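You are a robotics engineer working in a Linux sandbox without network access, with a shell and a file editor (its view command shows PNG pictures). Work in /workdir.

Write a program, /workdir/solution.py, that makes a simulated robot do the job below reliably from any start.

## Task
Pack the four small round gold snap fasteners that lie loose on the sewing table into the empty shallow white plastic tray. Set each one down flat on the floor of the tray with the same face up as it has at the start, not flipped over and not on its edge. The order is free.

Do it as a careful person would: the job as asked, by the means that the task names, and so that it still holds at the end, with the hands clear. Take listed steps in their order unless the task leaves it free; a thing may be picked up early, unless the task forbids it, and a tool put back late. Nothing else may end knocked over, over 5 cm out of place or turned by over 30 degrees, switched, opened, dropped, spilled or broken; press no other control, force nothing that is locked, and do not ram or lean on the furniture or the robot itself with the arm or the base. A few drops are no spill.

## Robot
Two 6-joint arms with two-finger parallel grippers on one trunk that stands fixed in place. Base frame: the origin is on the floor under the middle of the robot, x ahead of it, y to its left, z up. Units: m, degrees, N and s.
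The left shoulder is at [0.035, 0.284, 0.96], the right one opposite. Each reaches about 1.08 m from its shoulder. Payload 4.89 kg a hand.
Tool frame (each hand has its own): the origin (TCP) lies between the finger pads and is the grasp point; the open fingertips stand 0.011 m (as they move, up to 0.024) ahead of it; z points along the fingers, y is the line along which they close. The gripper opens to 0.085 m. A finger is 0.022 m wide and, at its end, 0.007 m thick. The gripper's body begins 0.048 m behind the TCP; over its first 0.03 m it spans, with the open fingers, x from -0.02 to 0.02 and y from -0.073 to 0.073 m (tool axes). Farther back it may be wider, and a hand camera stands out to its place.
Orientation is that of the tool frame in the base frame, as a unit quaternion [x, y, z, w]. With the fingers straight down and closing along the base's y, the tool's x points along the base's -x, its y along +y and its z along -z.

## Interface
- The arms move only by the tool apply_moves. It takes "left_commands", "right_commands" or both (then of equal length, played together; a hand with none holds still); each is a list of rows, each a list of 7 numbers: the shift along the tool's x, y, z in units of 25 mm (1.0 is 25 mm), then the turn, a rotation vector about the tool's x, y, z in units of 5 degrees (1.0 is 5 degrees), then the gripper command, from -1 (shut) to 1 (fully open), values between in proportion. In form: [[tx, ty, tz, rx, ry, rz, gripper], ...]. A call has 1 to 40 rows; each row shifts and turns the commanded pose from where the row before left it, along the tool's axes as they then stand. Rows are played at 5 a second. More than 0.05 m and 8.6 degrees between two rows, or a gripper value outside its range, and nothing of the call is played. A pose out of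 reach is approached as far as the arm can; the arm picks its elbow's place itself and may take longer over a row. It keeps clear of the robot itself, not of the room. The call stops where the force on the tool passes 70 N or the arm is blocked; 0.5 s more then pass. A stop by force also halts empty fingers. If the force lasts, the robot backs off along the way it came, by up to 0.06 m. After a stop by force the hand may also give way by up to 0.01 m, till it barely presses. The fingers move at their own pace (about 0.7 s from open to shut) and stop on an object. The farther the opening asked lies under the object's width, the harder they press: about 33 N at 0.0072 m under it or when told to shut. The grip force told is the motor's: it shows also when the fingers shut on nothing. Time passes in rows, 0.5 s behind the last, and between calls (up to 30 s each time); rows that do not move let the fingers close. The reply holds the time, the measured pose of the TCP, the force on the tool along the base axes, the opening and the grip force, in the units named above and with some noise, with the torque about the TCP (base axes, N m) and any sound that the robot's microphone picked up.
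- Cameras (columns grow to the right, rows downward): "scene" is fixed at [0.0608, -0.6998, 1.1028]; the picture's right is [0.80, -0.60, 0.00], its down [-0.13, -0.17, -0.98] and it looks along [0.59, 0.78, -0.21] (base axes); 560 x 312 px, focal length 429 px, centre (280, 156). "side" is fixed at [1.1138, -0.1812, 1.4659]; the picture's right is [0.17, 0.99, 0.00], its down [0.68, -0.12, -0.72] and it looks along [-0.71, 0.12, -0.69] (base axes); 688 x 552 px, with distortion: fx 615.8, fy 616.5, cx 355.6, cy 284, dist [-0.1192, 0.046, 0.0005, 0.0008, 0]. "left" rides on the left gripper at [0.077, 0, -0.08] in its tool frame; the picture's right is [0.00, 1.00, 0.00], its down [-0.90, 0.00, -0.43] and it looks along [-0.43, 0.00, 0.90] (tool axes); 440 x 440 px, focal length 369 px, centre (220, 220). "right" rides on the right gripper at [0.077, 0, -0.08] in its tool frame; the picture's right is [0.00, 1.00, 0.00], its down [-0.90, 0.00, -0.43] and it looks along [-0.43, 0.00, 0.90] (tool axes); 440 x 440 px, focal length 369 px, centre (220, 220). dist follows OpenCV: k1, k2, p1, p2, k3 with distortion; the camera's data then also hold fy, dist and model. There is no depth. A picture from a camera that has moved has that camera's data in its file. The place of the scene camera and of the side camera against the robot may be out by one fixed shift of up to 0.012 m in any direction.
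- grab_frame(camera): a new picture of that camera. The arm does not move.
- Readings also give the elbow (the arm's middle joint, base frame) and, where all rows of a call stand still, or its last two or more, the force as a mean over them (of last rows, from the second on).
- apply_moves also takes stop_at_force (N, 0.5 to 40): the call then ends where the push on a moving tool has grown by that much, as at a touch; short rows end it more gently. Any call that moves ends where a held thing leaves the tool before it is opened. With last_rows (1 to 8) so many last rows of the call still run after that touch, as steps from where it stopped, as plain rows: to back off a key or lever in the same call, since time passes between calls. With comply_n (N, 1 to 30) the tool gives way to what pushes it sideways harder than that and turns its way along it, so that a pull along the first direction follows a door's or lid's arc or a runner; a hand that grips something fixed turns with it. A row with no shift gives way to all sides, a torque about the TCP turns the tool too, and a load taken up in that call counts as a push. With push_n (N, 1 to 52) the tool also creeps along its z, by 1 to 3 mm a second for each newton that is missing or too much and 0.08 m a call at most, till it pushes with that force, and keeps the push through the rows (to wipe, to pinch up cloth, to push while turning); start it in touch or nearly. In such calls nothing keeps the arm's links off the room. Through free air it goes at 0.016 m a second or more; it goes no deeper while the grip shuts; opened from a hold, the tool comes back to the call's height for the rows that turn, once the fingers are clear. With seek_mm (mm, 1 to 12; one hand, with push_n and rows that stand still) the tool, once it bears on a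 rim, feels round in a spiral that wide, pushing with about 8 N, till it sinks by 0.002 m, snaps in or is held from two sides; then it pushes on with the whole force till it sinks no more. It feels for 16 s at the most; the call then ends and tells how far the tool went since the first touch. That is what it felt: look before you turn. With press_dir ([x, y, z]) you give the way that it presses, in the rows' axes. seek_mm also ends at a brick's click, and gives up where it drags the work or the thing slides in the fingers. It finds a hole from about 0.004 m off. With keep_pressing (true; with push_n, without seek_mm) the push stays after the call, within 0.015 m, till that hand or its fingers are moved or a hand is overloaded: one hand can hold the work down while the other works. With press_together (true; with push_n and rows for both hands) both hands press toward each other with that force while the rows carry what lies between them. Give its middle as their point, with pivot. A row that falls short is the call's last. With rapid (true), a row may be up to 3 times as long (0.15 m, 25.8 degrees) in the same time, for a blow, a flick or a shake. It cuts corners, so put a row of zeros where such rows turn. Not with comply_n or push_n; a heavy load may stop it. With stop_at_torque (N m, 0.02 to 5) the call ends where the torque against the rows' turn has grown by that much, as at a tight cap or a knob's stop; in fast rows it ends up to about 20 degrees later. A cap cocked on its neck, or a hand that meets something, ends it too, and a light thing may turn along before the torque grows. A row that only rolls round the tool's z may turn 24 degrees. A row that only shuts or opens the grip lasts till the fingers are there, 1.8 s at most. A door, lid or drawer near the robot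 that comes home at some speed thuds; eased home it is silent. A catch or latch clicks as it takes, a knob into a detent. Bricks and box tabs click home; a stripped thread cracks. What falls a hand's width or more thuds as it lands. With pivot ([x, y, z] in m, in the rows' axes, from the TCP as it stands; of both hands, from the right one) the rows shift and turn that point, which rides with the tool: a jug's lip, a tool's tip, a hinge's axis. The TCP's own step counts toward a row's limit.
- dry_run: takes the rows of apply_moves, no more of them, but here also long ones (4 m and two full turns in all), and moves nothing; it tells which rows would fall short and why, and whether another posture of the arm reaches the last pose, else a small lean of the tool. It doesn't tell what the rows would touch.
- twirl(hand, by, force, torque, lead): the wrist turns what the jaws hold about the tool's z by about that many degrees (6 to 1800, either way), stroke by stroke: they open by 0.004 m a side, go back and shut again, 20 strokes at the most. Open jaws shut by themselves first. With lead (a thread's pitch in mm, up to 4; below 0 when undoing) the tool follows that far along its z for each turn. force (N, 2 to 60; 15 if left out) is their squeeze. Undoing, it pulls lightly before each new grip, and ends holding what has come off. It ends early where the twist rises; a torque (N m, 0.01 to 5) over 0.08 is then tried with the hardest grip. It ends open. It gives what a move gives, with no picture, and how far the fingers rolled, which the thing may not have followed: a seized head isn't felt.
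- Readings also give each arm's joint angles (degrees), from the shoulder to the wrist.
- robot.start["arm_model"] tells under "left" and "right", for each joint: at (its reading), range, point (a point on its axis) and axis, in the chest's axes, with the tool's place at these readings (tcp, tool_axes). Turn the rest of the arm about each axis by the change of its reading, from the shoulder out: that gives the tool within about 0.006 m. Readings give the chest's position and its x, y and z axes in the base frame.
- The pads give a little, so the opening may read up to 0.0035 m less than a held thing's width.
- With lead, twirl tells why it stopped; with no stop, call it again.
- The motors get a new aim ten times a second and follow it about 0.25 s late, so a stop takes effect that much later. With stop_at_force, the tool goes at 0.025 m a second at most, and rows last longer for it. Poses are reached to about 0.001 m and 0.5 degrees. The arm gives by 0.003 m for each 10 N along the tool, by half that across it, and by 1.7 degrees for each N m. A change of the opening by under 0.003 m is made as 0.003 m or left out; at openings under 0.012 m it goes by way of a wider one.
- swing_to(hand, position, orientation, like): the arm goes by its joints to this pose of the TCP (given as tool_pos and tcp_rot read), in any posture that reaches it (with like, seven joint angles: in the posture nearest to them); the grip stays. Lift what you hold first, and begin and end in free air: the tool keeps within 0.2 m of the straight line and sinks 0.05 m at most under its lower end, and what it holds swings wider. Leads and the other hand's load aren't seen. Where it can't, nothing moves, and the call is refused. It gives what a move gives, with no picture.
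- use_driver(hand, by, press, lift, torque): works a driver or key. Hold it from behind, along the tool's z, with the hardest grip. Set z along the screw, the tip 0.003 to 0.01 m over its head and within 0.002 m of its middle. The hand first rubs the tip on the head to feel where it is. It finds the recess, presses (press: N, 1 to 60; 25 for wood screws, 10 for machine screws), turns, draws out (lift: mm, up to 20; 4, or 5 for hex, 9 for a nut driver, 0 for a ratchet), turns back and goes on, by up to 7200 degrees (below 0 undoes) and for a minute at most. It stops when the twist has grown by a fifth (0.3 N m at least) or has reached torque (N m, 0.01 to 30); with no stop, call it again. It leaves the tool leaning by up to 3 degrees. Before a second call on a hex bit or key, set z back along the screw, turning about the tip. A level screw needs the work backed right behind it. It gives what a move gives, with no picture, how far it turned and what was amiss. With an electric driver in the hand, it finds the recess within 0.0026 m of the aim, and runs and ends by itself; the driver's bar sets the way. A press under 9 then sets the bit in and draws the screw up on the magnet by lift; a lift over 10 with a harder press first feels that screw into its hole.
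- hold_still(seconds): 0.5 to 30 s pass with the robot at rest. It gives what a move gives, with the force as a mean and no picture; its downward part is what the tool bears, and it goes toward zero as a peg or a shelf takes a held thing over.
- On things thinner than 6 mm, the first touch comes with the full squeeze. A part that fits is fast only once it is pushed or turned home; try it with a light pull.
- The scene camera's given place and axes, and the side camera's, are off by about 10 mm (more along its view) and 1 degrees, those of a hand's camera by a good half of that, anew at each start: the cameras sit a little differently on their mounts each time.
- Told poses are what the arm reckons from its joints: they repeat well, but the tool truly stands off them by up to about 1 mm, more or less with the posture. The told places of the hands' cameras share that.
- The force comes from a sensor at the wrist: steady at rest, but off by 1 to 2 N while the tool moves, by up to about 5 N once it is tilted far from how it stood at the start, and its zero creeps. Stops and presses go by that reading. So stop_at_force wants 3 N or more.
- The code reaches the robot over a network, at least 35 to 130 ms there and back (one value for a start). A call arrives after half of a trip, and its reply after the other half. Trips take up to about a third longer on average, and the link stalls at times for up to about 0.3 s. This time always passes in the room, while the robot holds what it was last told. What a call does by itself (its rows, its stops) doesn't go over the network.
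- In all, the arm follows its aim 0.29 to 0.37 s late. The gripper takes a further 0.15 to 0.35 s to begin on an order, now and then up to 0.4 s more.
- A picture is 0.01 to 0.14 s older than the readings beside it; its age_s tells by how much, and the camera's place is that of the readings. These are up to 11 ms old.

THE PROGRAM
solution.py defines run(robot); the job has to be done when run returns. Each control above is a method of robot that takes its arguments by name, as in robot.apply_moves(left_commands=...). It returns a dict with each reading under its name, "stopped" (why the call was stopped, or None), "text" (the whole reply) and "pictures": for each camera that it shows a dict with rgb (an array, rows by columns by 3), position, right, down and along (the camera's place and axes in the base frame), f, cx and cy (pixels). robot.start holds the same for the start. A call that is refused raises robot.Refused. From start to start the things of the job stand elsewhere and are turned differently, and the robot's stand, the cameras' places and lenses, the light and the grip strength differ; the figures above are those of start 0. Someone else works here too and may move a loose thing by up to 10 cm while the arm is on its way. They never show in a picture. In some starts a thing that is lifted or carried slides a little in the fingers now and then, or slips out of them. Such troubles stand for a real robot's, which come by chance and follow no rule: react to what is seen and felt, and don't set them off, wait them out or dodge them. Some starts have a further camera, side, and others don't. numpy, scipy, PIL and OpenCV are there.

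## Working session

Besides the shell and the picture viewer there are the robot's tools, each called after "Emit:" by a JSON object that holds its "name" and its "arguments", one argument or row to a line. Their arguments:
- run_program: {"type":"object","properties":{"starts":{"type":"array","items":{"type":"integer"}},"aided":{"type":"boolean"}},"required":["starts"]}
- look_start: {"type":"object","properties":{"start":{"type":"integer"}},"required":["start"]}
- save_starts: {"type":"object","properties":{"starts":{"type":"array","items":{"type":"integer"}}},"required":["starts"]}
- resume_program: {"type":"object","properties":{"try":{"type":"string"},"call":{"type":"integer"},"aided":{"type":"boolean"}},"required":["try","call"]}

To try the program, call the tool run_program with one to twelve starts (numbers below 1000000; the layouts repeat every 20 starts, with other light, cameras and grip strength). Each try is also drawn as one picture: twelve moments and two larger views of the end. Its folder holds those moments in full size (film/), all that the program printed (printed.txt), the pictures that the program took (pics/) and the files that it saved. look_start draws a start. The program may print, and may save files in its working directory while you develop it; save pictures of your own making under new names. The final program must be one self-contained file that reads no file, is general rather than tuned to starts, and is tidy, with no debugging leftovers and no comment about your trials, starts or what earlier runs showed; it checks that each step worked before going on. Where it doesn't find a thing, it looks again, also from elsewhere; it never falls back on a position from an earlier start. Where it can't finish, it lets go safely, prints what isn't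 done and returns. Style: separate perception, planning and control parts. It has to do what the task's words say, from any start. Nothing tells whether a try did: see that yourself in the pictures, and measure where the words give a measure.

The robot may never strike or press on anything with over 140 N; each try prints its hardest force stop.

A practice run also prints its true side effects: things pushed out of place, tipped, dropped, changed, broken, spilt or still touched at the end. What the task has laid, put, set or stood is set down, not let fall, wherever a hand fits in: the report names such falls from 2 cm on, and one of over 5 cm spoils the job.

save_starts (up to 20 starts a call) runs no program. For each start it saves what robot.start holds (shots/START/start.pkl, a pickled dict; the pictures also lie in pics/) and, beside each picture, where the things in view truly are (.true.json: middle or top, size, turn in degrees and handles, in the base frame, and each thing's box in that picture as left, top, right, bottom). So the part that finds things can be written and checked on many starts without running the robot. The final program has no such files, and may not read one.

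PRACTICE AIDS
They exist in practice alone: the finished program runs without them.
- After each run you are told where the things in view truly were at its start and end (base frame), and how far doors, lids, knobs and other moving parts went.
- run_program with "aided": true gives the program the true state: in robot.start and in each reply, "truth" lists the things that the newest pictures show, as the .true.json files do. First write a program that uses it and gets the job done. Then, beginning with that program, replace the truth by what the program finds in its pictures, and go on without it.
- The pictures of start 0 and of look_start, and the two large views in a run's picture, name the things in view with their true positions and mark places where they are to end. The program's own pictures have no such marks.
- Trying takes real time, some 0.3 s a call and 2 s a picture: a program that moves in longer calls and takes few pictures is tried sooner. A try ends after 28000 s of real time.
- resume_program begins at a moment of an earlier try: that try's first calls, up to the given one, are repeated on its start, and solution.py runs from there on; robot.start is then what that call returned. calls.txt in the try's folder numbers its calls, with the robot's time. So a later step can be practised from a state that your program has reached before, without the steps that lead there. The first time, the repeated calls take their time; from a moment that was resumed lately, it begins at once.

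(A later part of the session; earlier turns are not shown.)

View /workdir/pics/ends.png

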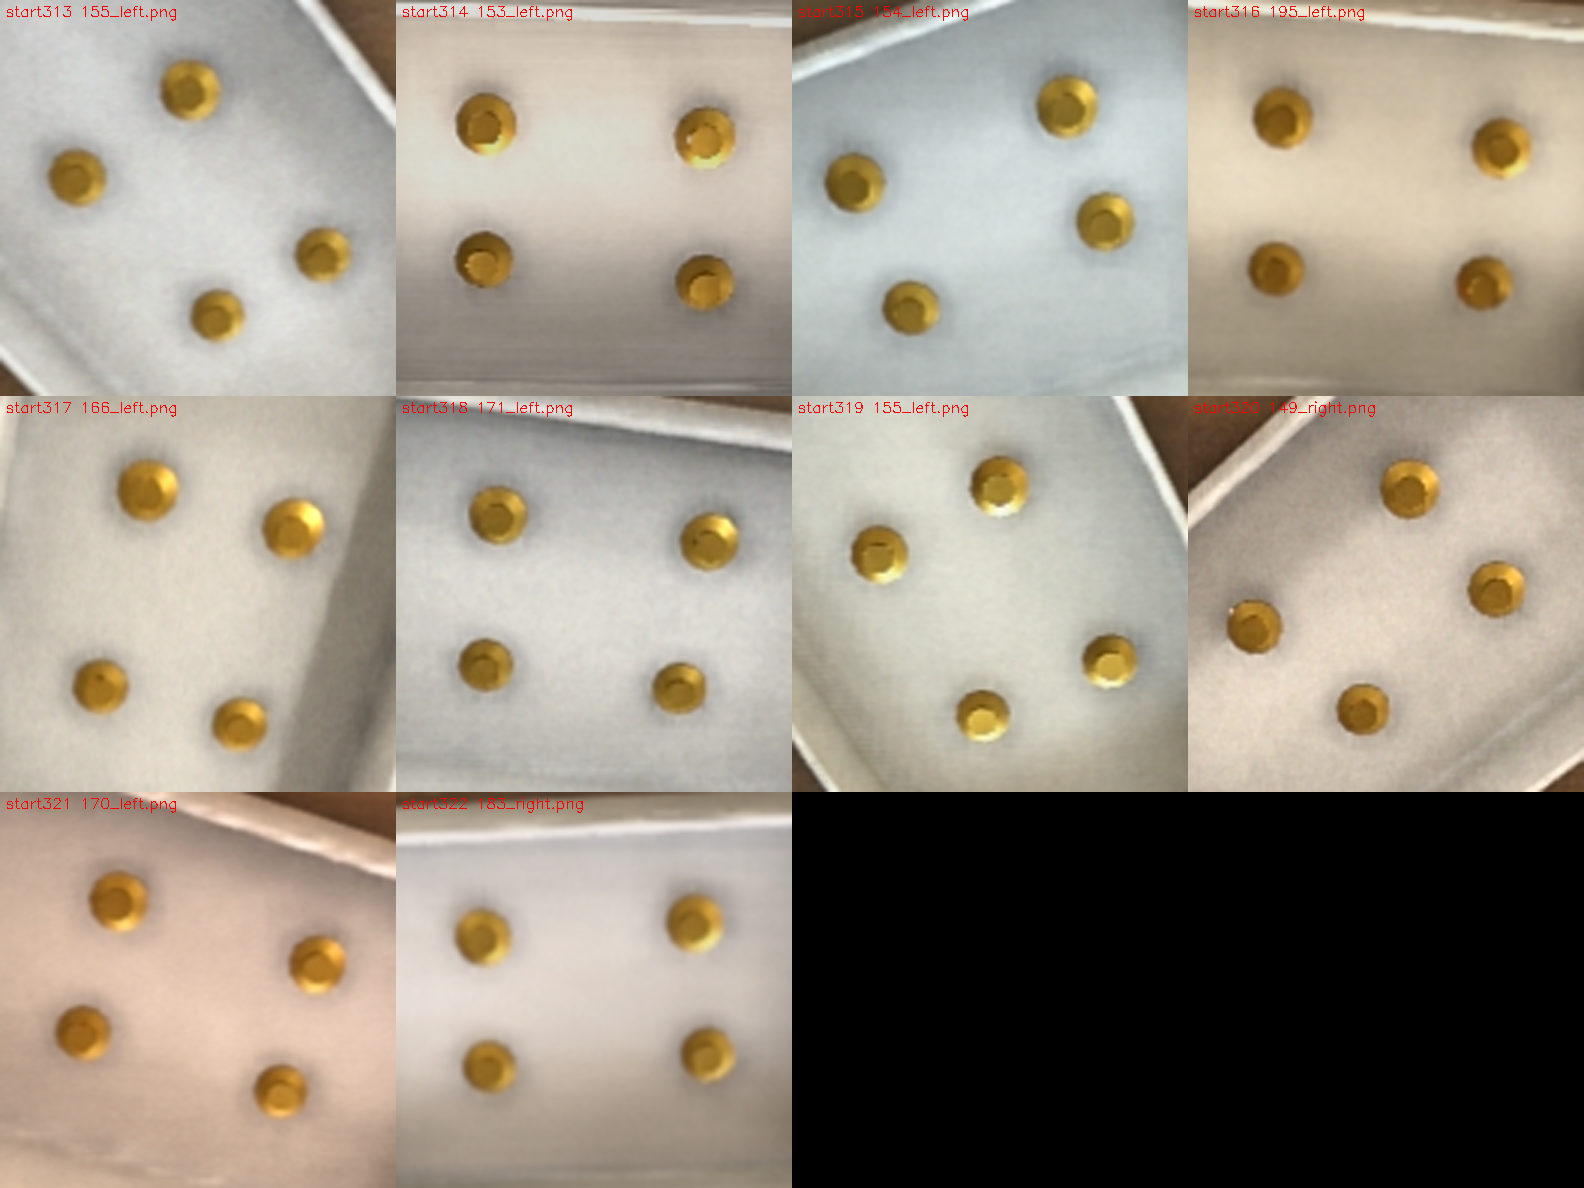

